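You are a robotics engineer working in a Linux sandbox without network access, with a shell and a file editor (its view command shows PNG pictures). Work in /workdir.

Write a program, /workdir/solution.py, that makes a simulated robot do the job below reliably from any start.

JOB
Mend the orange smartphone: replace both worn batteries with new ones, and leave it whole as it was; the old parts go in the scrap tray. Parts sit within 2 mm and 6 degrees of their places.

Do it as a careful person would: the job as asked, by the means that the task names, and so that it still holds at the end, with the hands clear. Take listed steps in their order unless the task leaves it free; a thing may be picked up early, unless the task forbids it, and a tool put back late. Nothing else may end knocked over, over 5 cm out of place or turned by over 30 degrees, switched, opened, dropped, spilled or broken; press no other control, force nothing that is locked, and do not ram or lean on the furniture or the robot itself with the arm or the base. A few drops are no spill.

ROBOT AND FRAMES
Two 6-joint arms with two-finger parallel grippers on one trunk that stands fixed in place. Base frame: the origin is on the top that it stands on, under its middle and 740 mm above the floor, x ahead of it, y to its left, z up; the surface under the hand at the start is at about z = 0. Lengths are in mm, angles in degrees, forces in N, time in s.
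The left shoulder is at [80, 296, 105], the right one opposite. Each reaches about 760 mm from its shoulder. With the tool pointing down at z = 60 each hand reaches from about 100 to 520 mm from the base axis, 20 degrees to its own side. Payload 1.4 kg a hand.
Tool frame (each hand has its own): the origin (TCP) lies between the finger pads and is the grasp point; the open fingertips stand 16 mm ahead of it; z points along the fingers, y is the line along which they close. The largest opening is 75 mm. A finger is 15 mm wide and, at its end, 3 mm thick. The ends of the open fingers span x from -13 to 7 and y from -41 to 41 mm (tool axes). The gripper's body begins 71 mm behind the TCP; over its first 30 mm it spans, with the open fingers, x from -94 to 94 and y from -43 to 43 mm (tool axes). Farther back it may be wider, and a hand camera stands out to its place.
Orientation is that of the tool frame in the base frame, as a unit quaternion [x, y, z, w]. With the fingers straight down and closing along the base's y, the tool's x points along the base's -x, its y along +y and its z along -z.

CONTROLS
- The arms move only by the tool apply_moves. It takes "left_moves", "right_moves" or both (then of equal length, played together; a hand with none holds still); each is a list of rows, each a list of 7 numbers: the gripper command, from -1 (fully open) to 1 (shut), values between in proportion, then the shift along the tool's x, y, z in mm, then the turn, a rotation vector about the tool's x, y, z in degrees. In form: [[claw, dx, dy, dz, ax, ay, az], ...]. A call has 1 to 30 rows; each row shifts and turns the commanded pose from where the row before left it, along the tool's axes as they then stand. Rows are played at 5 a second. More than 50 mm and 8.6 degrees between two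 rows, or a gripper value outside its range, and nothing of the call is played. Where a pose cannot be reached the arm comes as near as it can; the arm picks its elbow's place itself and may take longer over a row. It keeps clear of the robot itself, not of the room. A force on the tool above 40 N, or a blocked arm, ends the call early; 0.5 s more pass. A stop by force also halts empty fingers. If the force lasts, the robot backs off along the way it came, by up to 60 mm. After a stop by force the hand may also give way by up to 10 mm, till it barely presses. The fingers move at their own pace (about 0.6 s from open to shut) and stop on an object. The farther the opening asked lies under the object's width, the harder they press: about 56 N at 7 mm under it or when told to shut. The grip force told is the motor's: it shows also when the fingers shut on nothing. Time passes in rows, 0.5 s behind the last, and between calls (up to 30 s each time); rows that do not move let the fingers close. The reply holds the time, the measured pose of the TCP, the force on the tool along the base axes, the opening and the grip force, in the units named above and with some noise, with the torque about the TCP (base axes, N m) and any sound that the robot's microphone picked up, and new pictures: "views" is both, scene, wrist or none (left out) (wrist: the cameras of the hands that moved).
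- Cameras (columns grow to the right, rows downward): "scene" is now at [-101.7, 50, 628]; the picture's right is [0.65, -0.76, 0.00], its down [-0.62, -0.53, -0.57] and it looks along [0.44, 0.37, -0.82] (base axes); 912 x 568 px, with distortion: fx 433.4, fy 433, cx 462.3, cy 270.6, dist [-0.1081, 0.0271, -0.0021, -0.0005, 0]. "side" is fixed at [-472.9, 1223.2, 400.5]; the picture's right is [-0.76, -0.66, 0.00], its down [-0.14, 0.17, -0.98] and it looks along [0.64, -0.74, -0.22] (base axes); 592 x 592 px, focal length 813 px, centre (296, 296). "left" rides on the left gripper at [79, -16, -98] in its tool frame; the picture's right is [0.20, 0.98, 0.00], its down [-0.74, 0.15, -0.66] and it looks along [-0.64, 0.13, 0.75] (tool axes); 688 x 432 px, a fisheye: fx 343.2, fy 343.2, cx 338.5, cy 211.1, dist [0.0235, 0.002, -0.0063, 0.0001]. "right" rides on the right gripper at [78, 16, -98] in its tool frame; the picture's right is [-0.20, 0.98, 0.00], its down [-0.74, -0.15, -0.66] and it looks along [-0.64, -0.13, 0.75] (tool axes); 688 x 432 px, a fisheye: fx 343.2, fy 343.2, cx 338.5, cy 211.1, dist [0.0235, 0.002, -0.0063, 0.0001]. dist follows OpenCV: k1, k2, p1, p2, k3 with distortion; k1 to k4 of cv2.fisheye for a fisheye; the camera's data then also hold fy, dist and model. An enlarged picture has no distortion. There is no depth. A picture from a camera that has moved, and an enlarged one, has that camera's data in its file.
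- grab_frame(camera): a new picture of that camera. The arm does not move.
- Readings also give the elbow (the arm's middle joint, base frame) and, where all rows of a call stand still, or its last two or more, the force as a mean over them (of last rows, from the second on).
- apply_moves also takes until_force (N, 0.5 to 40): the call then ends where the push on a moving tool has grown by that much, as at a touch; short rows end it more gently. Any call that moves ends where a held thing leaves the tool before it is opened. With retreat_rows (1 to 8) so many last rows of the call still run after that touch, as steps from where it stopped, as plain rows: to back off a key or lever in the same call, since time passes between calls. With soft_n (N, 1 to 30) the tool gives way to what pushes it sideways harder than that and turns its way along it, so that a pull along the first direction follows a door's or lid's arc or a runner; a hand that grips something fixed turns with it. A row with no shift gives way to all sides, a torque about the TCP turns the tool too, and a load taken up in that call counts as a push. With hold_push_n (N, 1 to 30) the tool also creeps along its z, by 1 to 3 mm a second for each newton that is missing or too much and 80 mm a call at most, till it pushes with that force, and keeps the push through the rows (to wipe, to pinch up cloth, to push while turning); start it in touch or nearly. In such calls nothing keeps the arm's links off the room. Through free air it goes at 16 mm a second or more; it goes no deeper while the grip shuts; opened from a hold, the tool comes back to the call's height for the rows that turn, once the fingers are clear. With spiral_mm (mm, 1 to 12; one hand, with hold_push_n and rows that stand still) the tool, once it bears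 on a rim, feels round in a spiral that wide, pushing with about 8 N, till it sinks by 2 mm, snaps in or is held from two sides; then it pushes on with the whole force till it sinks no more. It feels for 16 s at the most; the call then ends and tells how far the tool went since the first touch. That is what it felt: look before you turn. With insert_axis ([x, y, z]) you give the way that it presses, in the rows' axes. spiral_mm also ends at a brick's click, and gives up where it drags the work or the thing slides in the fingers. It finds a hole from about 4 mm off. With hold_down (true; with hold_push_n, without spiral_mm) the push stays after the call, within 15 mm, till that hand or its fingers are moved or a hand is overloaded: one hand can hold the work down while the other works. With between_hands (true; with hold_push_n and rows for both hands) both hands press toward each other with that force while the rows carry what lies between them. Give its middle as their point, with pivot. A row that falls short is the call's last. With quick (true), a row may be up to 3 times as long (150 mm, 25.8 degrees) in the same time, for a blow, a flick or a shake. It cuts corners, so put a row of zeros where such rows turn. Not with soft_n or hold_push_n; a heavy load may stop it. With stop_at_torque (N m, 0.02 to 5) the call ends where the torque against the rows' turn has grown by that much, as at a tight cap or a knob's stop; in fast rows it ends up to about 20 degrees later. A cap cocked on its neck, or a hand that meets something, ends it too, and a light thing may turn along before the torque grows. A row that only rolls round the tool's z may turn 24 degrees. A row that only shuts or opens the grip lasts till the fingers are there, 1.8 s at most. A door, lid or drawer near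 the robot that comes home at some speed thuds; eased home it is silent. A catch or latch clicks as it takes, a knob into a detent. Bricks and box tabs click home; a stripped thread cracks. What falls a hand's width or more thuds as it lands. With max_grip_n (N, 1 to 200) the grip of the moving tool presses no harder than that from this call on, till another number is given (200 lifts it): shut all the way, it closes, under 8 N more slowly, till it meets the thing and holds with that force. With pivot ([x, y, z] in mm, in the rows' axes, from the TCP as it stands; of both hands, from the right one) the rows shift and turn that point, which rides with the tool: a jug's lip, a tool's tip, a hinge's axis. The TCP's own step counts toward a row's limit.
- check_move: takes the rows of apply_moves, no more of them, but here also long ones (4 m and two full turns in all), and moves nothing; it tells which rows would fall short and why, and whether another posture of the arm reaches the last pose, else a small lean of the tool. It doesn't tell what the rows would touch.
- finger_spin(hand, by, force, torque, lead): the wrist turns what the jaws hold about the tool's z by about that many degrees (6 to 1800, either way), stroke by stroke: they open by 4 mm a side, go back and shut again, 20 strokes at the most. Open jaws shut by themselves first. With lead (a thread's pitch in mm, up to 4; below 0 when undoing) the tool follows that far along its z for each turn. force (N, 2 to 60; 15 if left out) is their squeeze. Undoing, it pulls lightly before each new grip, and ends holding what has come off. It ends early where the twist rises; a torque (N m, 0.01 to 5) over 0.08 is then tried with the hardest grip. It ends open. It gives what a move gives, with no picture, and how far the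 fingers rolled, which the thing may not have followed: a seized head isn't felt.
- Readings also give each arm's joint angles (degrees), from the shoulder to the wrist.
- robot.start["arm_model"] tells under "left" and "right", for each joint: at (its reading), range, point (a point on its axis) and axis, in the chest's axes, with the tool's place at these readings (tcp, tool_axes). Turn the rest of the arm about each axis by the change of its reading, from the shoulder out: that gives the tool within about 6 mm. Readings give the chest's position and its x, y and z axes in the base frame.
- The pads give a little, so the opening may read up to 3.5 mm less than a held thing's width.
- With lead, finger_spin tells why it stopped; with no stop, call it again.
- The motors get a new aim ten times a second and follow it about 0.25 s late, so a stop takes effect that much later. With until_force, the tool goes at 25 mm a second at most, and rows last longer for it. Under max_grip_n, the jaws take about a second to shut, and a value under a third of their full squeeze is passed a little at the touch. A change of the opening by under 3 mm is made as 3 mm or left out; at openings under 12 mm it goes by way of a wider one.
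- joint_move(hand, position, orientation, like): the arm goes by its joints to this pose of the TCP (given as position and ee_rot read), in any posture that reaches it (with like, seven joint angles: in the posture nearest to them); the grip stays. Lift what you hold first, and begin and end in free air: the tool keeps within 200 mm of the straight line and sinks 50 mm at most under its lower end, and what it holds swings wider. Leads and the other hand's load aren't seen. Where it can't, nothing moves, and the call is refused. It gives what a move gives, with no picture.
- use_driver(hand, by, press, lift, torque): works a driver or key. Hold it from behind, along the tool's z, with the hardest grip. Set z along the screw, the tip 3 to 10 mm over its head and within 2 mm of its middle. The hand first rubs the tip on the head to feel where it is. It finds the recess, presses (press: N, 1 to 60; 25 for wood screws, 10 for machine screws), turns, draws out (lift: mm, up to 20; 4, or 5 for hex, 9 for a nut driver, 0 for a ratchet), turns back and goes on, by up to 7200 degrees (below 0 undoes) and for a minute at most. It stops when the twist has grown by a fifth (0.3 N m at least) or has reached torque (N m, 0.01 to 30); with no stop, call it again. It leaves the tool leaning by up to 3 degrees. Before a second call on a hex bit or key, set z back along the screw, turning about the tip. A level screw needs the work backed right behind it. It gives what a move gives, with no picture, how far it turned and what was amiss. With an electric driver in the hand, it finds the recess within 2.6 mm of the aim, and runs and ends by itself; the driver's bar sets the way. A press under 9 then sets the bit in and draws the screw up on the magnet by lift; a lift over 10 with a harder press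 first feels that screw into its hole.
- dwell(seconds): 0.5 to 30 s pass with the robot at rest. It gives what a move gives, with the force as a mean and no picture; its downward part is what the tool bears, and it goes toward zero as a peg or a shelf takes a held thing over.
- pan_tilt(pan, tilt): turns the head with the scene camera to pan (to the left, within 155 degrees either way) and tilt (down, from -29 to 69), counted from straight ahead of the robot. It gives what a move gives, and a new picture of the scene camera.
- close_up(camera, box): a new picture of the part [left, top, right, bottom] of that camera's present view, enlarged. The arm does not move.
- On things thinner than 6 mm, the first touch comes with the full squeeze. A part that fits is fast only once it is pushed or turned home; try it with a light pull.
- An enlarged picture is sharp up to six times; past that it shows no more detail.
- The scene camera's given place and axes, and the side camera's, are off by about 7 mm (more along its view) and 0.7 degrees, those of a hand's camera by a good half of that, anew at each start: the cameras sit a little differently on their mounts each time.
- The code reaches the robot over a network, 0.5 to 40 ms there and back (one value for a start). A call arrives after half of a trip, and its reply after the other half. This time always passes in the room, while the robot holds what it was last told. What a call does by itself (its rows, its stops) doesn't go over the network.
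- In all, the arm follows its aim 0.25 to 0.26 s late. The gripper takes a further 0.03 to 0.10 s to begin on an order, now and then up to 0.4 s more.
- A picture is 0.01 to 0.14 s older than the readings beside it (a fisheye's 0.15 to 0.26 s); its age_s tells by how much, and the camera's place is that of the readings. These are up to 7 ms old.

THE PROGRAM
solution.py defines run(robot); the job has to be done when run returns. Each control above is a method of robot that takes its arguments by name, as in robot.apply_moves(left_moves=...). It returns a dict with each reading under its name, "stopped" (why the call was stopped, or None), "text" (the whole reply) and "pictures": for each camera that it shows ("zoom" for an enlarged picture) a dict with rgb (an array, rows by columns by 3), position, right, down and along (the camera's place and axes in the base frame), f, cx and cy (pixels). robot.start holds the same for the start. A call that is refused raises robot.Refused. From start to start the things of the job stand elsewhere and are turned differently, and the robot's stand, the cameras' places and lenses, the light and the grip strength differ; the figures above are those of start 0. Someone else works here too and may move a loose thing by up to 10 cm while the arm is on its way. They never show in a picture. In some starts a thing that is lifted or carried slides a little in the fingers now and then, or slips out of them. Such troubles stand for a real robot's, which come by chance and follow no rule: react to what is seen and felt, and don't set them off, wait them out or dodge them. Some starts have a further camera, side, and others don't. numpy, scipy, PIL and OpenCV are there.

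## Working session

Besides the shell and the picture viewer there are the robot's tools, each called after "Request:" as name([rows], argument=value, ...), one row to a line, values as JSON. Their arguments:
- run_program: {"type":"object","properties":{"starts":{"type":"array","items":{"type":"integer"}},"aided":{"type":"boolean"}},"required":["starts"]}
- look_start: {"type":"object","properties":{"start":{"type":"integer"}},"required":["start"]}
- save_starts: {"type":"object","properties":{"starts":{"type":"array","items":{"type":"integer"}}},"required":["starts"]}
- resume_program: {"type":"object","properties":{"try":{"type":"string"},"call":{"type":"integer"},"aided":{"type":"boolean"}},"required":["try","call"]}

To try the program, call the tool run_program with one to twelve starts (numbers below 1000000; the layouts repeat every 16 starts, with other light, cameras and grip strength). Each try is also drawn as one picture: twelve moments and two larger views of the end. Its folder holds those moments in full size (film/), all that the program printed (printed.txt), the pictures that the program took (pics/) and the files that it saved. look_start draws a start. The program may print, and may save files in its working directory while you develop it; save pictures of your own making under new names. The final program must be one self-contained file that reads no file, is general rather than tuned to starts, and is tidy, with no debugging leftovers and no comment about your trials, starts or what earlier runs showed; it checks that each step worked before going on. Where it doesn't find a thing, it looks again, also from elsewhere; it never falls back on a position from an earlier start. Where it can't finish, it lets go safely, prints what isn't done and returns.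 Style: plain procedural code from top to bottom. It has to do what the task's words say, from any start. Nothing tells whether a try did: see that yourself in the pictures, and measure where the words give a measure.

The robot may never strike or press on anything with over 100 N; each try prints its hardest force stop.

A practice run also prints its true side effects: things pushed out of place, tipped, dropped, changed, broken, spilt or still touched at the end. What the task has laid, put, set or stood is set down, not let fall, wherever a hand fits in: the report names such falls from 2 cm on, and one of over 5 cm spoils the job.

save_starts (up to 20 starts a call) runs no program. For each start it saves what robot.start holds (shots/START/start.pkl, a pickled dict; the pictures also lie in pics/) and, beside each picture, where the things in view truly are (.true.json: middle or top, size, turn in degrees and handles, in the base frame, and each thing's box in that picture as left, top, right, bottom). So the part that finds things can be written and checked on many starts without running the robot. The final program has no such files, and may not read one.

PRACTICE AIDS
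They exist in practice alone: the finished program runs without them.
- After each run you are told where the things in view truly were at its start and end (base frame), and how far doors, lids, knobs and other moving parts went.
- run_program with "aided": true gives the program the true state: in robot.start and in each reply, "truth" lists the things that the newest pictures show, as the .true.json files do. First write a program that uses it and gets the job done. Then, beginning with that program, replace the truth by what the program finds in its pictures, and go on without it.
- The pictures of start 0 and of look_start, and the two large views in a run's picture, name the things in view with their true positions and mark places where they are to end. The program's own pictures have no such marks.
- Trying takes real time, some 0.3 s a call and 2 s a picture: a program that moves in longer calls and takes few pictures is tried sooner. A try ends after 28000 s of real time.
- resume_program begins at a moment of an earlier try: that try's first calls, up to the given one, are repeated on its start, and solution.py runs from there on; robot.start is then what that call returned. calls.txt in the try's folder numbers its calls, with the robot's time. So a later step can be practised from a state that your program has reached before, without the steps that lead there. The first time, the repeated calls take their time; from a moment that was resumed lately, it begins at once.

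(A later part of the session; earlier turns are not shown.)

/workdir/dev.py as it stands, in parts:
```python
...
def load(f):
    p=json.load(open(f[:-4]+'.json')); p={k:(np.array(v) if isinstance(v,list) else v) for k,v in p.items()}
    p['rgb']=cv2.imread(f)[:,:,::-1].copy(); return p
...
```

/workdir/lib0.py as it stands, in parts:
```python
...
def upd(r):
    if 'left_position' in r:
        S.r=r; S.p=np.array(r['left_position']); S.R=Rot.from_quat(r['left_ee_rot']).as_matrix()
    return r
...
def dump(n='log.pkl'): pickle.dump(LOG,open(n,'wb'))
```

Request:
resume_program(try="005_start3", call=25, aided=true)

```text
start 3: the program ran to its end; ended at 63 s after 42 calls; force stops 0; side effects: none; picture: runs/006_start3/film.png
truly, at the start (base frame, mm): blue battery middle [281.0, 550.0, 14.0], turned -93.0 degrees; blue battery middle [201.0, 554.0, 14.0], turned -93.0 degrees; phone cover middle [319.0, 348.0, 29.0], turned -90.0 degrees; scrap tray top [349.0, 163.0, 4.0], turned -90.0 degrees; power bank cover middle [404.0, -188.0, 10.0], turned -90.0 degrees; orange phone leaflet middle [559.0, 286.0, 133.0], turned -87.0 degrees; black work mat middle [354.0, -188.0, 2.0], turned -90.0 degrees; scrap tray middle [349.0, 163.0, 11.0], turned -90.0 degrees; power bank case middle [312.0, -188.0, 10.0], turned -90.0 degrees; power bank leaflet middle [583.0, -188.0, 133.0], turned -90.0 degrees; charge display middle [389.0, -8.0, 14.0], turned -90.0 degrees; small parts mat middle [349.0, -8.0, 5.0], turned -90.0 degrees; charger board middle [315.0, -8.0, 14.0], turned -90.0 degrees; green parts mat middle [241.0, 552.0, 5.0], turned -93.0 degrees
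truly, at the end (base frame, mm): blue battery middle [281.0, 550.0, 14.0], turned -93.0 degrees; blue battery middle [201.0, 554.0, 14.0], turned -93.0 degrees; camera module middle [310.0, 401.0, 27.0], turned -90.0 degrees; connector shield middle [319.0, 375.0, 26.0], turned -90.0 degrees; charging coil middle [319.0, 337.0, 26.0], turned -90.0 degrees; speaker module middle [319.0, 301.0, 26.0], turned -90.0 degrees; phone cover middle [185.0, 201.0, 5.0], turned -137.0 degrees; worn battery middle [319.0, 355.0, 26.0], turned -90.0 degrees; worn battery middle [319.0, 322.0, 26.0], turned -90.0 degrees; scrap tray top [349.0, 163.0, 4.0], turned -90.0 degrees; power bank cover middle [404.0, -188.0, 10.0], turned -90.0 degrees; scrap tray middle [349.0, 163.0, 11.0], turned -90.0 degrees; black work mat middle [354.0, -188.0, 2.0], turned -90.0 degrees; power bank case middle [312.0, -188.0, 10.0], turned -90.0 degrees; power bank leaflet middle [583.0, -188.0, 133.0], turned -90.0 degrees; orange phone leaflet middle [559.0, 286.0, 133.0], turned -87.0 degrees
gf=0.0 F=[-0.5, -0.3, -0.8] T=[0.0, 0.0, 0.03] st=None err=[ 0.2  3.1 -0.9] rerr=[-0.32  0.32 -0.16]
go t=42.9 p=[318.6 308.1  60.7] w=74.9 gf=0.0 F=[0.3, -0.1, -1.2] T=[-0.02, -0.04, -0.03] st=None err=[-0.4 -1.9  0.7] rerr=[-0.   -0.16 -0.16]
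go t=44.2 p=[319.8 399.4 100.2] w=74.9 gf=0.0 F=[-0.9, -1.7, -0.6] T=[-0.01, -0.02, 0.01] st=None err=[ 0.8 -0.6  0.2] rerr=[ 0.41 -0.41 -0.16]
go t=44.9 p=[319.1 400.4  99.8] w=74.9 gf=0.1 F=[-1.3, -0.7, 0.4] T=[0.02, -0.01, -0.05] st=None err=[ 0.1  0.4 -0.2] rerr=[0.08 0.08 0.32]
go t=46.1 p=[317.7 418.5  79.9] w=74.9 gf=0.1 F=[-1.1, -0.6, -0.7] T=[0.04, 0.0, -0.03] st=None err=[-1.3 -1.5 -0.1] rerr=[ 0.05  0.07 -0.09]
go t=46.8 p=[319.1 419.6  79.8] w=74.9 gf=0.1 F=[-1.3, -1.6, 0.1] T=[0.04, -0.02, -0.02] st=None err=[ 0.1 -0.4 -0.2] rerr=[ 0.05  0.04 -0.25]
go t=48.3 p=[341.9 400.1  91.1] w=74.9 gf=0.0 F=[-1.0, -0.8, -0.1] T=[0.02, 0.01, 0.02] st=None err=[1.9 0.1 1.1] rerr=[-0.6  -0.12  0.58]
go t=49.1 p=[340.7 400.2  88.3] w=74.9 gf=0.1 F=[-2.2, -1.1, 0.2] T=[0.02, -0.03, -0.03] st=None err=[ 0.7  0.2 -1.7] rerr=[-0.07  0.3   0.21]
go t=51.2 p=[298.2 381.7  90.7] w=74.9 gf=0.1 F=[-0.2, 0.9, 0.4] T=[-0.01, -0.01, -0.05] st=None err=[-1.8  1.7  0.7] rerr=[-0.2  -0.28 -0.78]
go t=51.9 p=[299.5 379.5  91. ] w=74.9 gf=0.0 F=[1.6, 0.5, 0.4] T=[0.01, -0.01, -0.03] st=None err=[-0.5 -0.5  1. ] rerr=[ 0.25 -0.04  0.11]
go t=55.6 p=[378.9 349.8  99.8] w=74.9 gf=0.1 F=[-0.8, 0.5, 1.4] T=[-0.01, 0.0, 0.02] st=None err=[-1.1  1.8 -0.2] rerr=[ 0.11 -0.23  0.8 ]
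go t=56.4 p=[380.  347.9 100.8] w=74.9 gf=0.1 F=[-1.2, 0.0, -0.1] T=[0.01, 0.01, 0.02] st=None err=[ 0.  -0.1  0.8] rerr=[ 0.11  0.23 -0.34]
go t=57.3 p=[364.8 346.9  71.1] w=74.9 gf=0.1 F=[0.1, 0.8, 0.8] T=[-0.02, 0.01, -0.03] st=None err=[ 4.8 -1.1  1.1] rerr=[-0.13 -0.71 -0.22]
go t=58.0 p=[357.9 346.7  67.5] w=74.9 gf=0.1 F=[1.5, 0.2, 0.3] T=[0.0, -0.01, 0.0] st=None err=[-2.1 -1.3 -2.5] rerr=[-0.13  0.78 -0.22]
go t=60.0 p=[338.7 331.7  79.7] w=74.9 gf=0.1 F=[1.4, -0.9, 0.0] T=[0.0, 0.01, 0.01] st=None err=[-1.3  1.7 -0.3] rerr=[0.54 0.4  0.44]
go t=60.7 p=[339.8 330.4  79.4] w=74.9 gf=0.1 F=[0.4, -0.4, 0.7] T=[0.0, 0.03, 0.02] st=None err=[-0.2  0.4 -0.6] rerr=[ 0.06 -0.15  0.33]
go t=62.4 p=[319.9 299.6  91.9] w=74.9 gf=0.0 F=[1.1, -0.5, -0.1] T=[0.02, 0.02, 0.02] st=None err=[ 0.9 -0.4  1.9] rerr=[-0.37 -0.44 -0.18]
go t=63.1 p=[318.7 299.5  90.4] w=74.9 gf=0.0 F=[-1.5, -0.1, -0.9] T=[-0.03, 0.02, -0.02] st=None err=[-0.3 -0.5  0.4] rerr=[-0.07 -0.09 -0.34]
```

```bash
cd /workdir; head -12 runs/006_start3/printed.txt; ls runs/006_start3; cat > sq.py <<'E'
import sys,cv2,numpy as np,os
out=sys.argv[1]; nc=int(sys.argv[2]); W=int(sys.argv[3]); fs=sys.argv[4:]
ims=[]
for f in fs:
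    im=cv2.imread(f); h,w=im.shape[:2]
    s=min(W/w,W/h); im=cv2.resize(im,(int(w*s),int(h*s)),interpolation=cv2.INTER_AREA)
    c=np.zeros((W,W,3),np.uint8); c[:im.shape[0],:im.shape[1]]=im
    cv2.putText(c,os.path.basename(f)[:-4],(4,16),0,0.55,(0,255,255),2); ims.append(c)
while len(ims)%nc: ims.append(np.zeros_like(ims[0]))
cv2.imwrite(out,np.vstack([np.hstack(ims[i:i+nc]) for i in range(0,len(ims),nc)]))
E
python3 sq.py tmp/a.png 4 450 $(ls runs/006_start3/pics/*zoom.png | tail -13 | head -12)
```

```text
rel t=26.6 p=[209.8 453.7 108.1] w=57.1 gf=23.7 F=[-0.1, 0.2, -0.1] T=[0.03, -0.01, -0.01] st=None
go t=28.3 p=[191.9 331.8  92. ] w=57.1 gf=23.2 F=[1.3, 1.9, -0.3] T=[0.0, 0.0, -0.02] st=None err=[1.9 1.8 2. ] rerr=[-0.04 -0.48 -0.07]
go t=30.0 p=[186.4 198.4  48.8] w=57.1 gf=23.3 F=[0.1, 0.8, 0.7] T=[0.01, 0.05, -0.03] st=None err=[-3.6 -1.6 -1.2] rerr=[-0.3   0.12  0.18]
touch t=33.2 p=[186.7 197.7  28.1] w=57.1 gf=23.3 F=[-0.2, 0.7, 0.0] T=[0.0, 0.01, -0.02] st=stopped in row 13 (left hand): the force on the tool changed by as much as was asked; the commanded pose now lies on the row's line, as far along as the tool got
rel t=34.1 p=[186.7 197.8  28.1] w=74.9 gf=0.1 F=[-0.1, -0.1, 0.1] T=[-0.01, 0.0, 0.0] st=None
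rel t=35.4 p=[185.9 198.2  66.4] w=74.9 gf=0.0 F=[-0.8, 0.7, -0.6] T=[0.04, -0.02, 0.0] st=None
go t=37.3 p=[252.1 299.2  99.8] w=74.9 gf=0.0 F=[-1.0, -1.0, -1.1] T=[0.0, -0.01, -0.02] st=None err=[ 2.1 -0.8 -0.2] rerr=[ 0.32 -0.16 -0.32]
go t=38.7 p=[313.  353.2  71.2] w=74.9 gf=0.0 F=[-0.8, 0.2, 0.0] T=[0.05, 0.03, 0.01] st=None err=[-6.   0.2  1.2] rerr=[-0.16  0.32  0.65]
go t=39.4 p=[319.1 354.4  70.3] w=74.9 gf=0.1 F=[-1.0, -0.3, -0.4] T=[-0.02, 0.0, 0.04] st=None err=[0.1 1.4 0.3] rerr=[-0.   -0.16  0.16]
go t=40.3 p=[320.4 379.3  61.6] w=74.9 gf=0.1 F=[-0.6, -1.3, 0.5] T=[0.0, -0.02, 0.01] st=None err=[ 1.4 -0.7  1.6] rerr=[ 0.08 -0.24 -0.08]
go t=41.0 p=[320.8 379.9  59.8] w=74.9 gf=0.0 F=[-0.8, -1.1, 0.1] T=[0.01, 0.0, 0.0] st=None err=[ 1.8 -0.1 -0.2] rerr=[0.   0.16 0.  ]
go t=42.2 p=[319.2 313.1  59.1] w=74.9 gf=0.0 F=[-0.5, -0.3, -0.8] T=[0.0, 0.0, 0.03] st=None err=[ 0.2  3.1 -0.9] rerr=[-0.32  0.32 -0.16]
calls.txt
film
film.png
log.pkl
pics
printed.txt
solution.py
```

View /workdir/tmp/a.png

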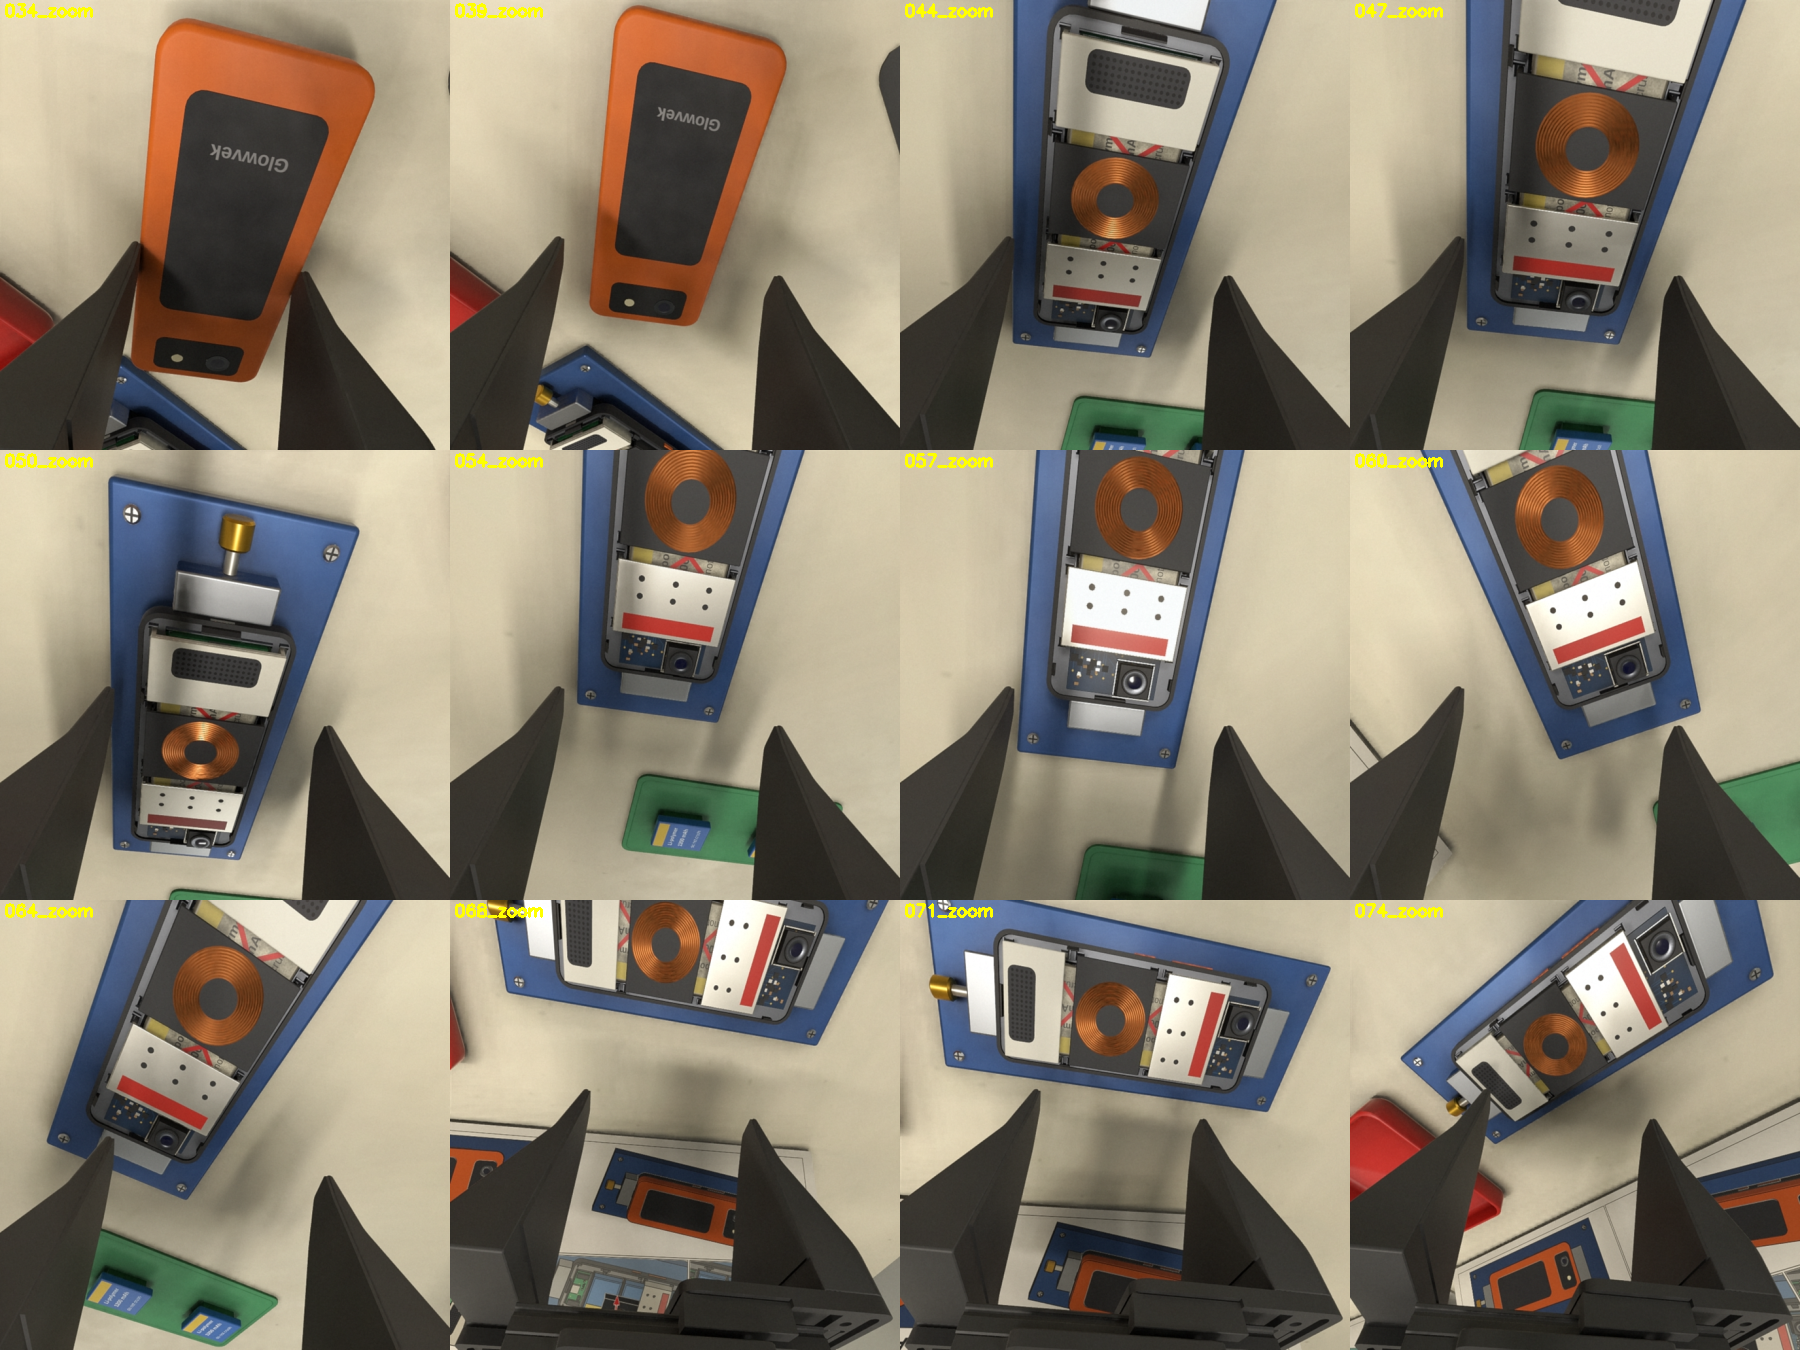

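```bash
cd /workdir; cat > vis0.py <<'E'
import numpy as np, cv2
from scipy.spatial.transform import Rotation as Rot
def frame(p=(0,0,0),R=None):
    T=np.eye(4); T[:3,3]=p
    if R is not None: T[:3,:3]=R
    return T
def twist(v): return frame(v[:3],Rot.from_rotvec(v[3:],degrees=True).as_matrix())
def untwist(T): return np.r_[T[:3,3],Rot.from_matrix(T[:3,:3]).as_rotvec(degrees=True)]
inv=np.linalg.inv
def apply(T,P): return np.asarray(P,float)@T[:3,:3].T+T[:3,3]
def camframe(pic):
    R=np.array([pic['right'],pic['down'],pic['along']]).T
    u,_,v=np.linalg.svd(R)
    return frame(pic['position'],u@v)
def pix(pic,C): return C[...,:2]/np.maximum(C[...,2:],1)*pic['f']+[pic['cx'],pic['cy']]
def rrect(cx,cy,w,l,r,z,n=(12,12,4),skip=1.0):
    """points and outward normals"""
    P=[];N=[]
    for k,(nx,ny) in enumerate([(1,0),(0,1),(-1,0),(0,-1)]):
        h=(l if nx else w)/2-r-(skip if r==0 else 0); m=n[0] if nx else n[1]
        if h>0.05 and m:
            for t in (np.arange(m)+.5)/m*2-1:
                P.append([cx+nx*w/2+abs(ny)*t*h,cy+ny*l/2+abs(nx)*t*h,z]); N.append([nx,ny,0])
        if r>0:
            for a in (k+(np.arange(n[2])+.5)/n[2])*np.pi/2:
                sx,sy=np.sign(np.cos(a)),np.sign(np.sin(a))
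                P.append([cx+sx*(w/2-r)+r*np.cos(a),cy+sy*(l/2-r)+r*np.sin(a),z]); N.append([np.cos(a),np.sin(a),0])
    return np.array(P),np.array(N)
def measure(pic,T,P,N,w,reach,minstep=0.15):
    """T: camera from model. w: inside minus outside, in log colour"""
    img=pic.get('img')
    if img is None: img=pic['img']=cv2.GaussianBlur(pic['rgb'].astype(np.float32),(0,0),0.7)
    C=apply(T,P); uv=pix(pic,C)
    tg=np.cross([0,0,1.],N)
    t=pix(pic,apply(T,P+0.1*tg))-uv; t/=np.linalg.norm(t,axis=1)[:,None]
    n=np.c_[t[:,1],-t[:,0]]; n*=np.sign(np.sum(n*(pix(pic,apply(T,P+0.1*N))-uv),1))[:,None]
    k=np.arange(-reach-4,reach+5)
    prof=0
    for s in (-2,-1,0,1,2):
        q=(uv[:,None]+k[None,:,None]*n[:,None]+s*t[:,None]).astype(np.float32)
        prof=prof+cv2.remap(img,q[...,0],q[...,1],cv2.INTER_LINEAR,borderMode=cv2.BORDER_REPLICATE)/5
    L=np.log(prof+8)
    sc=np.sum((L[:,2:-6]+L[:,3:-5]-L[:,5:-3]-L[:,6:-2])/2*np.reshape(w,(-1,1,3)),2)
    j=np.argmax(sc,1); i=np.arange(len(P)); best=sc[i,j]; j=j+4
    win=prof[i[:,None],j[:,None]+np.arange(-4,5)]
    a=win[:,:2].mean(1); b=win[:,-2:].mean(1); d=a-b
    fr=np.clip(np.sum((win-b[:,None])*d[:,None],2)/np.maximum(np.sum(d*d,1),1)[:,None],0,1)
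    off=k[j]-3.5+fr[:,1:-1].sum(1)
    m=uv+off[:,None]*n
    H,W=img.shape[:2]
    ok=(best>minstep)&(m.min(1)>4)&(m[:,0]<W-5)&(m[:,1]<H-5)&(C[:,2]>20)
    return m,n,ok
def fit(pic,T,P,N,w,reaches=(40,20,8,4),sig=(20,20,20,5,5,5)):
    T0=T.copy(); x=np.zeros(6); sig=np.array(sig,float)
    for reach in reaches:
        m,n,ok=measure(pic,T0@twist(x),P,N,w,reach)
        res=lambda x: np.sum((pix(pic,apply(T0@twist(x),P[ok]))-m[ok])*n[ok],1)
        for it in range(8):
            r=res(x); J=np.array([(res(x+1e-3*e)-r)/1e-3 for e in np.eye(6)]).T
            c=max(reach*0.6**it,0.8); wt=1/(1+(r/c)**2)**2
            x=x-np.linalg.solve(J.T@(J*wt[:,None])+np.diag(1/sig**2),J.T@(wt*r)+x/sig**2)
    r=res(x)
    return T0@twist(x),(np.abs(r)<1.2).sum(),len(r),np.median(np.abs(r))
def ortho(pic,T,z,x0,x1,y0,y1,s=8):
    """picture right = +y, down = +x"""
    Y,X=np.meshgrid(np.arange(y0,y1,1/s),np.arange(x0,x1,1/s))
    uv=pix(pic,apply(T,np.dstack([X,Y,np.full_like(X,z)]))).astype(np.float32)
    return cv2.remap(pic['rgb'],uv[...,0],uv[...,1],cv2.INTER_CUBIC)
def grid(im,x0,x1,y0,y1,s,step=10):
    im=im.copy()
    for x in range(int(np.ceil(x0/step))*step,int(x1),step):
        v=int(round((x-x0)*s)); im[v,::4]=(0,255,0); cv2.putText(im,str(x),(2,v-2),0,0.4,(255,255,0),1)
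    for y in range(int(np.ceil(y0/step))*step,int(y1),step):
        u=int(round((y-y0)*s)); im[::4,u]=(0,255,0); cv2.putText(im,str(y),(u+2,12),0,0.4,(255,255,0),1)
    return im
E
cat > t1.py <<'E'
from vis0 import *
import pickle
np.set_printoptions(precision=2,suppress=True,linewidth=200)
L=pickle.load(open('runs/006_start3/log.pkl','rb'))
P,N=rrect(0,0,82,196,0,8,(40,20,0),3)
W=frame([319,348,0])
out=[]
for e in L[2:]:
    pic=e['pic']; T=inv(camframe(pic))@W
    T1,ni,n,med=fit(pic,T,P,N,[-1,0,1],(60,30,10,4))
    e['T']=T1
    print(e['r']['left_position'],ni,n,round(med,2),untwist(inv(T)@T1))
pickle.dump(L,open('tmp/L.pkl','wb'))
for i in (2,11):
    e=L[i]; out.append(grid(ortho(e['pic'],e['T'],31,-32,32,-70,70,12),-32,32,-70,70,12))
cv2.imwrite('tmp/a.png',np.vstack(out)[:,:,::-1])
E
python3 t1.py
```

```text
[319.1, 354.4, 70.3] 88 89 0.06 [ 6.25  4.    3.49 -0.41 -1.66  1.37]
[320.8, 379.9, 59.8] 79 79 0.06 [ 4.41  5.96  3.69 -0.21 -1.49  1.74]
[318.6, 308.1, 60.7] 112 120 0.16 [ 3.58 -1.34  3.84 -0.3  -1.52  1.43]
[319.1, 400.4, 99.8] 69 69 0.03 [ 5.78  6.11  4.31 -0.1  -1.51  1.73]
[319.1, 419.6, 79.8] 75 75 0.06 [ 4.61  8.01  3.93  0.37 -1.04  1.93]
[340.7, 400.2, 88.3] 74 74 0.03 [ 4.51  3.24  2.11  0.16 -1.24  1.47]
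[299.5, 379.5, 91.0] 74 74 0.06 [ 4.93  6.07  5.24 -0.07 -1.47  1.58]
[380.0, 347.9, 100.8] 62 64 0.05 [ 8.42 -2.67 -8.21  3.03  1.1   2.83]
[357.9, 346.7, 67.5] 107 108 0.11 [ 1.33 -3.55  0.41 -0.73 -1.42  1.79]
[339.8, 330.4, 79.4] 86 89 0.09 [ 1.57 -6.07  1.1  -1.57 -1.81  1.43]
[318.7, 299.5, 90.4] 71 71 0.07 [-2.1  -7.31  0.95 -1.8  -0.95  1.43]
```

View /workdir/tmp/a.png

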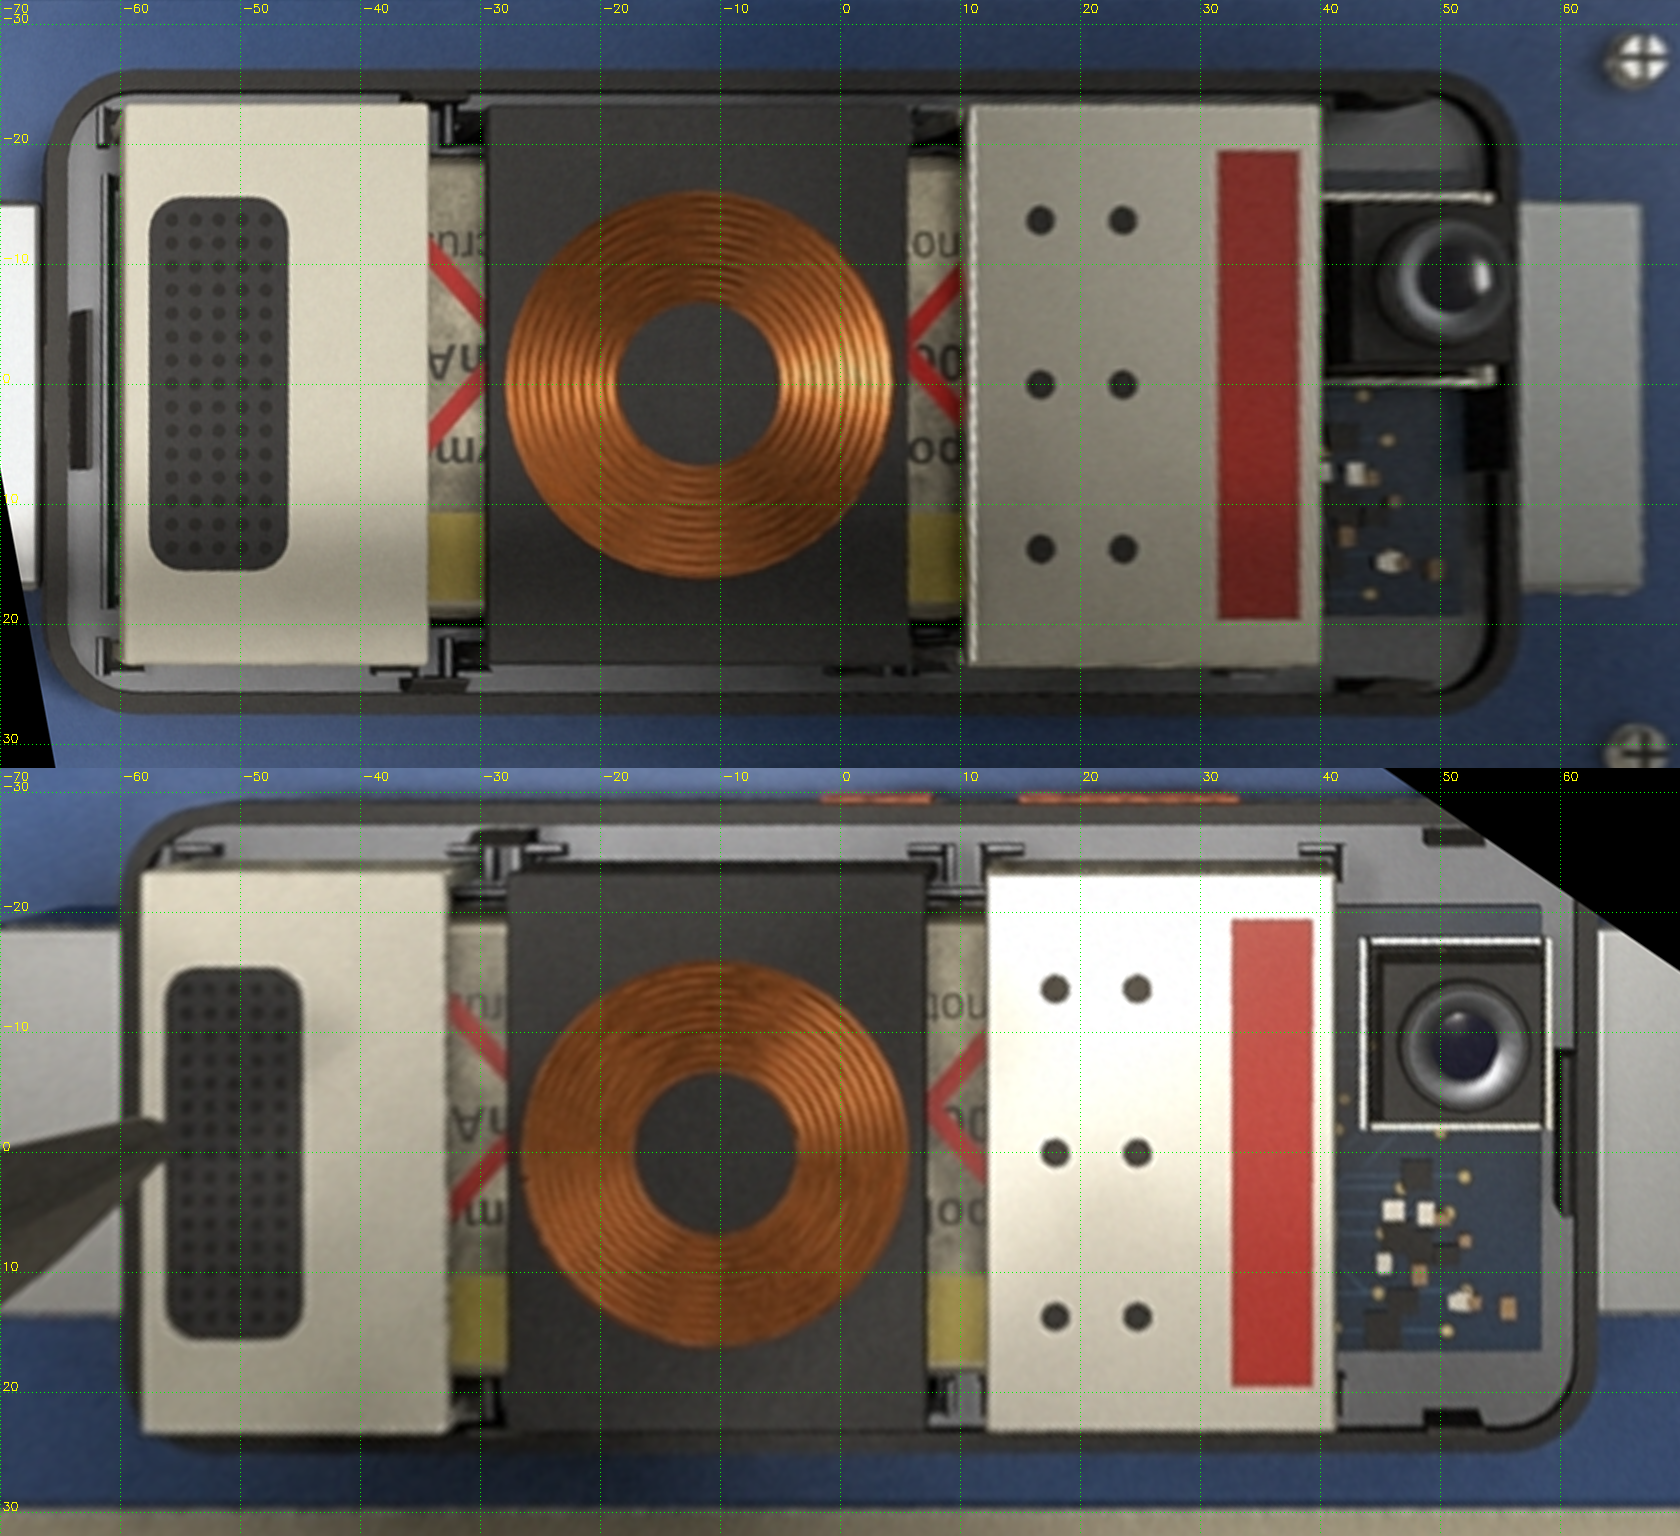

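```bash
cd /workdir; cat > bundle.py <<'E'
from vis0 import *
from scipy.optimize import least_squares
from scipy.sparse import lil_matrix
np.set_printoptions(precision=2,suppress=True,linewidth=200)
def sil(P,N,z0,z1,r,eye):
    """silhouette of a slab with rounded edges seen from eye"""
    P=P.copy(); face=np.sum((eye-P)*N,1)>0
    P[:,2]=np.where(face,z0+r,z1-r); P-=r*N
    v=eye-P; tg=np.cross([0,0,1.],N); u=np.cross(tg,v); u/=np.linalg.norm(u,axis=1)[:,None]; u*=np.sign(np.sum(u*N,1))[:,None]
    return P+r*u,N
def bundle(views,par,free,model,rounds=(6,4,3,3)):
    """views: dict(pic,T,kind); model(par,kind,eye)-> list of (name,P,N,w)"""
    for reach in rounds:
        obs=[]
        for v in views:
            eye=inv(v['T'])[:3,3]; o=[]
            for name,P,N,w in model(par,v['kind'],eye):
                o.append(measure(v['pic'],v['T'],P,N,w,reach))
            obs.append((eye,o))
        def resid(x,split=False):
            p=dict(par); p.update(zip(free,x[:len(free)])); out=[]; names=[]
            for i,v in enumerate(views):
                T=v['T']@twist(x[len(free)+6*i:len(free)+6*i+6])
                for (name,P,N,w),(m,n,ok) in zip(model(p,v['kind'],obs[i][0]),obs[i][1]):
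                    out.append(np.sum((pix(v['pic'],apply(T,P[ok]))-m[ok])*n[ok],1)); names.append((i,name))
            return (out,names) if split else np.concatenate(out)
        x0=np.r_[[par[k] for k in free],np.zeros(6*len(views))]
        out,names=resid(x0,True); sp=lil_matrix((sum(map(len,out)),len(x0))); a=0
        for o,(i,_) in zip(out,names):
            sp[a:a+len(o),:len(free)]=1; sp[a:a+len(o),len(free)+6*i:len(free)+6*i+6]=1; a+=len(o)
        x=x0.copy()
        for it in range(6):
            r=resid(x); J=np.zeros((len(r),len(x))); spd=sp.toarray()
            for k in range(len(free)):
                e=np.zeros(len(x)); e[k]=1e-3; J[:,k]=(resid(x+e)-r)/1e-3
            for k in range(6):
                e=np.zeros(len(x)); e[len(free)+k::6]=1e-3; d=(resid(x+e)-r)/1e-3
                J[:,len(free)+k::6]=d[:,None]*spd[:,len(free)+k::6]
            c=max(0.5,reach*0.6**it); wt=1/(1+(r/c)**2)**2
            H=J.T@(J*wt[:,None])+1e-2*np.eye(len(x))
            x=x-np.linalg.solve(H,J.T@(wt*r))
        par.update(zip(free,x[:len(free)]))
        out,names=resid(x,True)
        for i,v in enumerate(views): v['T']=v['T']@twist(x[len(free)+6*i:len(free)+6*i+6])
    sd=np.sqrt(np.diag(np.linalg.inv(H)))*0.3
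    print(' '.join(f'{k}={par[k]:.2f}({s:.2f})' for k,s in zip(free,sd)))
    for nm in dict.fromkeys(n for _,n in names):
        r=np.concatenate([o for o,(i,n) in zip(out,names) if n==nm]); print(nm,len(r),'inl',np.mean(np.abs(r)<1).round(2),'med',np.median(np.abs(r)).round(2),end='; ')
    print()
    return par
E
cat > t2.py <<'E'
from bundle import *
import pickle,dev
L=pickle.load(open('tmp/L.pkl','rb'))
par=dict(pw=84,pl=200,ph=8,pr=1,cw=58,cl=132,cr=9,cz=24,cb=1,zt=30.6,bw=48,
 sy=-47,sl=26,gy=-51.5,gw=32,gl=11.8,gr=3,oy=-11,ol=36,ro=16.5,ri=7,hy=27,hl=30,ty=36.5,tw=40,tl=7,dx=14,dy1=18,dy2=25,dr=1.2,zs=30.6,zo=30.6)
def model(p,kind,eye):
    o=[('plate',*sil(*rrect(0,0,p['pw'],p['pl'],0,0,(40,20,0),3),0,p['ph'],p['pr'],eye),[-1,0,1])]
    P,N=rrect(0,0,p['cw'],p['cl'],p['cr'],p['cz'],(25,0,5)); k=np.sum((eye-P)*N,1)<1e9
    vis=np.sum((eye-rrect(0,0,58,132,9,24,(25,0,5))[0])*rrect(0,0,58,132,9,24,(25,0,5))[1],1)<0
    o.append(('case',P[vis],N[vis],[.5,0,-1]))
    P,N=rrect(0,p['sy'],p['bw'],p['sl'],0,p['zs'],(8,12,0)); P0,_=rrect(0,-47,48,26,0,30,(8,12,0)); vis=np.sum((eye-P0)*N,1)<0
    o.append(('speaker',P[vis],N[vis],[.33,.33,.33]))
    o.append(('grille',*rrect(0,p['gy'],p['gw'],p['gl'],p['gr'],p['zs'],(3,10,2)),[-.33,-.33,-.33]))
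    o.append(('ro',*rrect(0,p['oy'],2*p['ro'],2*p['ro'],p['ro'],p['zo'],(0,0,10)),[1,0,-.5]))
    o.append(('ri',*rrect(0,p['oy'],2*p['ri'],2*p['ri'],p['ri'],p['zo'],(0,0,5)),[-1,0,.5]))
    o.append(('stripe',*rrect(0,p['ty'],p['tw'],p['tl'],0,p['zt'],(3,14,0)),[.5,-1,0]))
    P,N=rrect(0,p['hy'],p['bw'],p['hl'],0,p['zt'],(8,12,0)); P0,_=rrect(0,27,48,30,0,30,(8,12,0)); vis=np.sum((eye-P0)*N,1)<0
    o.append(('shield',P[vis],N[vis],[.33,.33,.33]))
    for x in (-1,0,1):
        for y in ('dy1','dy2'): o.append(('dot',*rrect(x*p['dx'],p[y],2*p['dr'],2*p['dr'],p['dr'],p['zt'],(0,0,1)),[-.33,-.33,-.33]))
    return o
views=[]
for e in L[2:]:
    T=e['T']; P,N=rrect(0,0,84,200,0,8,(40,20,0),3)
    T,*s=fit(e['pic'],T,P,N,[-1,0,1],(20,10,4))
    eye=inv(T)[:3,3]; m=model(par,0,eye)
    T,*s=fit(e['pic'],T,np.vstack([a[1] for a in m]),np.vstack([a[2] for a in m]),np.vstack([np.tile(a[3],(len(a[1]),1)) for a in m]),(12,8,4)); print(s)
    views.append(dict(pic=e['pic'],T=T,kind=0,r=e['r']))
free=[k for k in par if k not in('bw','cb','zt')]
bundle(views,par,free,model)
for v in views: print(v['r']['left_position'],untwist(inv(inv(camframe(v['pic']))@frame([319,348,0]))@v['T']))
pickle.dump(views,open('tmp/V.pkl','wb'))
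E
python3 t2.py
```

```text
[np.int64(317), 363, np.float64(0.29655261577712416)]
[np.int64(288), 317, np.float64(0.24119226234635913)]
[np.int64(348), 391, np.float64(0.30955743265861924)]
[np.int64(243), 256, np.float64(0.18770653860942163)]
[np.int64(247), 281, np.float64(0.17899169990896455)]
[np.int64(256), 272, np.float64(0.17901922015628957)]
[np.int64(272), 299, np.float64(0.22318924815800287)]
[np.int64(240), 286, np.float64(0.24738363370013297)]
[np.int64(335), 386, np.float64(0.29063330169813595)]
[np.int64(297), 330, np.float64(0.25457898383706384)]
[np.int64(247), 288, np.float64(0.22700577138416134)]
pw=83.86(0.06) pl=199.64(0.12) ph=9.84(0.15) pr=2.64(0.28) cw=58.22(0.03) cl=132.20(0.09) cr=8.11(0.07) cz=23.13(0.04) sy=-47.22(0.03) sl=25.71(0.03) gy=-52.20(0.03) gw=31.99(0.03) gl=11.91(0.02) gr=3.13(0.05) oy=-11.05(0.02) ol=36.00(3.00) ro=16.51(0.01) ri=6.98(0.01) hy=27.07(0.02) hl=29.38(0.02) ty=36.53(0.02) tw=40.03(0.03) tl=6.95(0.01) dx=14.03(0.01) dy1=17.97(0.02) dy2=24.99(0.03) dr=1.14(0.01) zs=30.35(0.03) zo=30.23(0.02)
plate 915 inl 0.99 med 0.09; case 579 inl 0.96 med 0.1; speaker 181 inl 0.85 med 0.23; grille 214 inl 1.0 med 0.12; ro 432 inl 0.99 med 0.18; ri 220 inl 1.0 med 0.21; stripe 350 inl 0.99 med 0.06; shield 311 inl 0.79 med 0.31; dot 264 inl 1.0 med 0.1; 
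[319.1, 354.4, 70.3] [ 6.07  5.07  0.55 -0.4  -1.84  1.32]
[320.8, 379.9, 59.8] [ 4.13  6.8   0.9  -0.24 -1.66  1.72]
[318.6, 308.1, 60.7] [ 3.31  1.57  0.71 -0.51 -1.56  1.43]
[319.1, 400.4, 99.8] [ 5.53  6.94  0.56 -0.14 -1.57  1.73]
[319.1, 419.6, 79.8] [ 4.35  7.76  0.11  0.49 -1.09  1.91]
[340.7, 400.2, 88.3] [ 4.48  3.69 -1.74  0.2  -1.24  1.47]
[299.5, 379.5, 91.0] [ 4.56  6.89  1.76 -0.02 -1.62  1.56]
[380.0, 347.9, 100.8] [ 5.54 -4.31 -2.74 -1.15 -1.66  1.38]
[357.9, 346.7, 67.5] [ 1.78 -3.24 -2.82 -0.82 -1.17  1.78]
[339.8, 330.4, 79.4] [ 2.61 -6.49 -2.1  -1.55 -1.31  1.48]
[318.7, 299.5, 90.4] [-1.49 -8.04 -2.64 -1.87 -0.79  1.42]
```

```bash
cd /workdir; python3 - <<'E'
import cv2,numpy as np,glob,dev
from vis0 import *
fs=sorted(glob.glob('runs/004_start3/pics/*zoom.png'))
Rm=np.array([[0.2027,0.9792,0],[-0.739,0.153,-0.656],[-0.643,0.133,0.755]]).T
u,_,v=np.linalg.svd(Rm); M=frame([79,-16,-98],u@v)
rows=[]
for f,w in zip([fs[i] for i in (3,5,6)],(75,45,30)):
    p=dev.load(f); row=[]
    for sg in (-1,1):
        c=pix(p,apply(inv(M),[3,sg*w/2,8]))
        A=np.array([[6,0,300-6*c[0]],[0,6,260-6*c[1]]])
        im=cv2.warpAffine(p['rgb'],A,(600,520),flags=cv2.INTER_CUBIC)
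        im=(255*(im/255.)**0.6).astype(np.uint8)
        for X in ([7,sg*w/2,16],[-8,sg*w/2,16],[7,sg*(w/2+3),16],[7,sg*w/2,0]):
            q=A@np.r_[pix(p,apply(inv(M),X)),1]; cv2.circle(im,tuple(q.astype(int)),4,(255,0,0),-1)
        row.append(im)
    rows.append(np.vstack(row))
cv2.imwrite('tmp/a.png',np.hstack(rows)[:,:,::-1])
import pickle
for s in (0,1,2):
    d=pickle.load(open(f'shots/{s}/start.pkl','rb'))
    T=frame(d['left_position'],Rot.from_quat(d['left_ee_rot']).as_matrix())
    print((inv(T)@camframe(d['pictures']['left'])).round(4))
E
```

```text
[[  0.2   -0.74  -0.64  78.48]
 [  0.98   0.15   0.13 -15.4 ]
 [ -0.    -0.66   0.75 -98.25]
 [  0.     0.     0.     1.  ]]
[[  0.2   -0.74  -0.64  79.72]
 [  0.98   0.15   0.13 -16.47]
 [  0.    -0.66   0.75 -97.96]
 [  0.     0.     0.     1.  ]]
[[  0.2   -0.74  -0.64  78.16]
 [  0.98   0.15   0.13 -17.35]
 [ -0.    -0.66   0.75 -98.57]
 [  0.     0.     0.     1.  ]]
```

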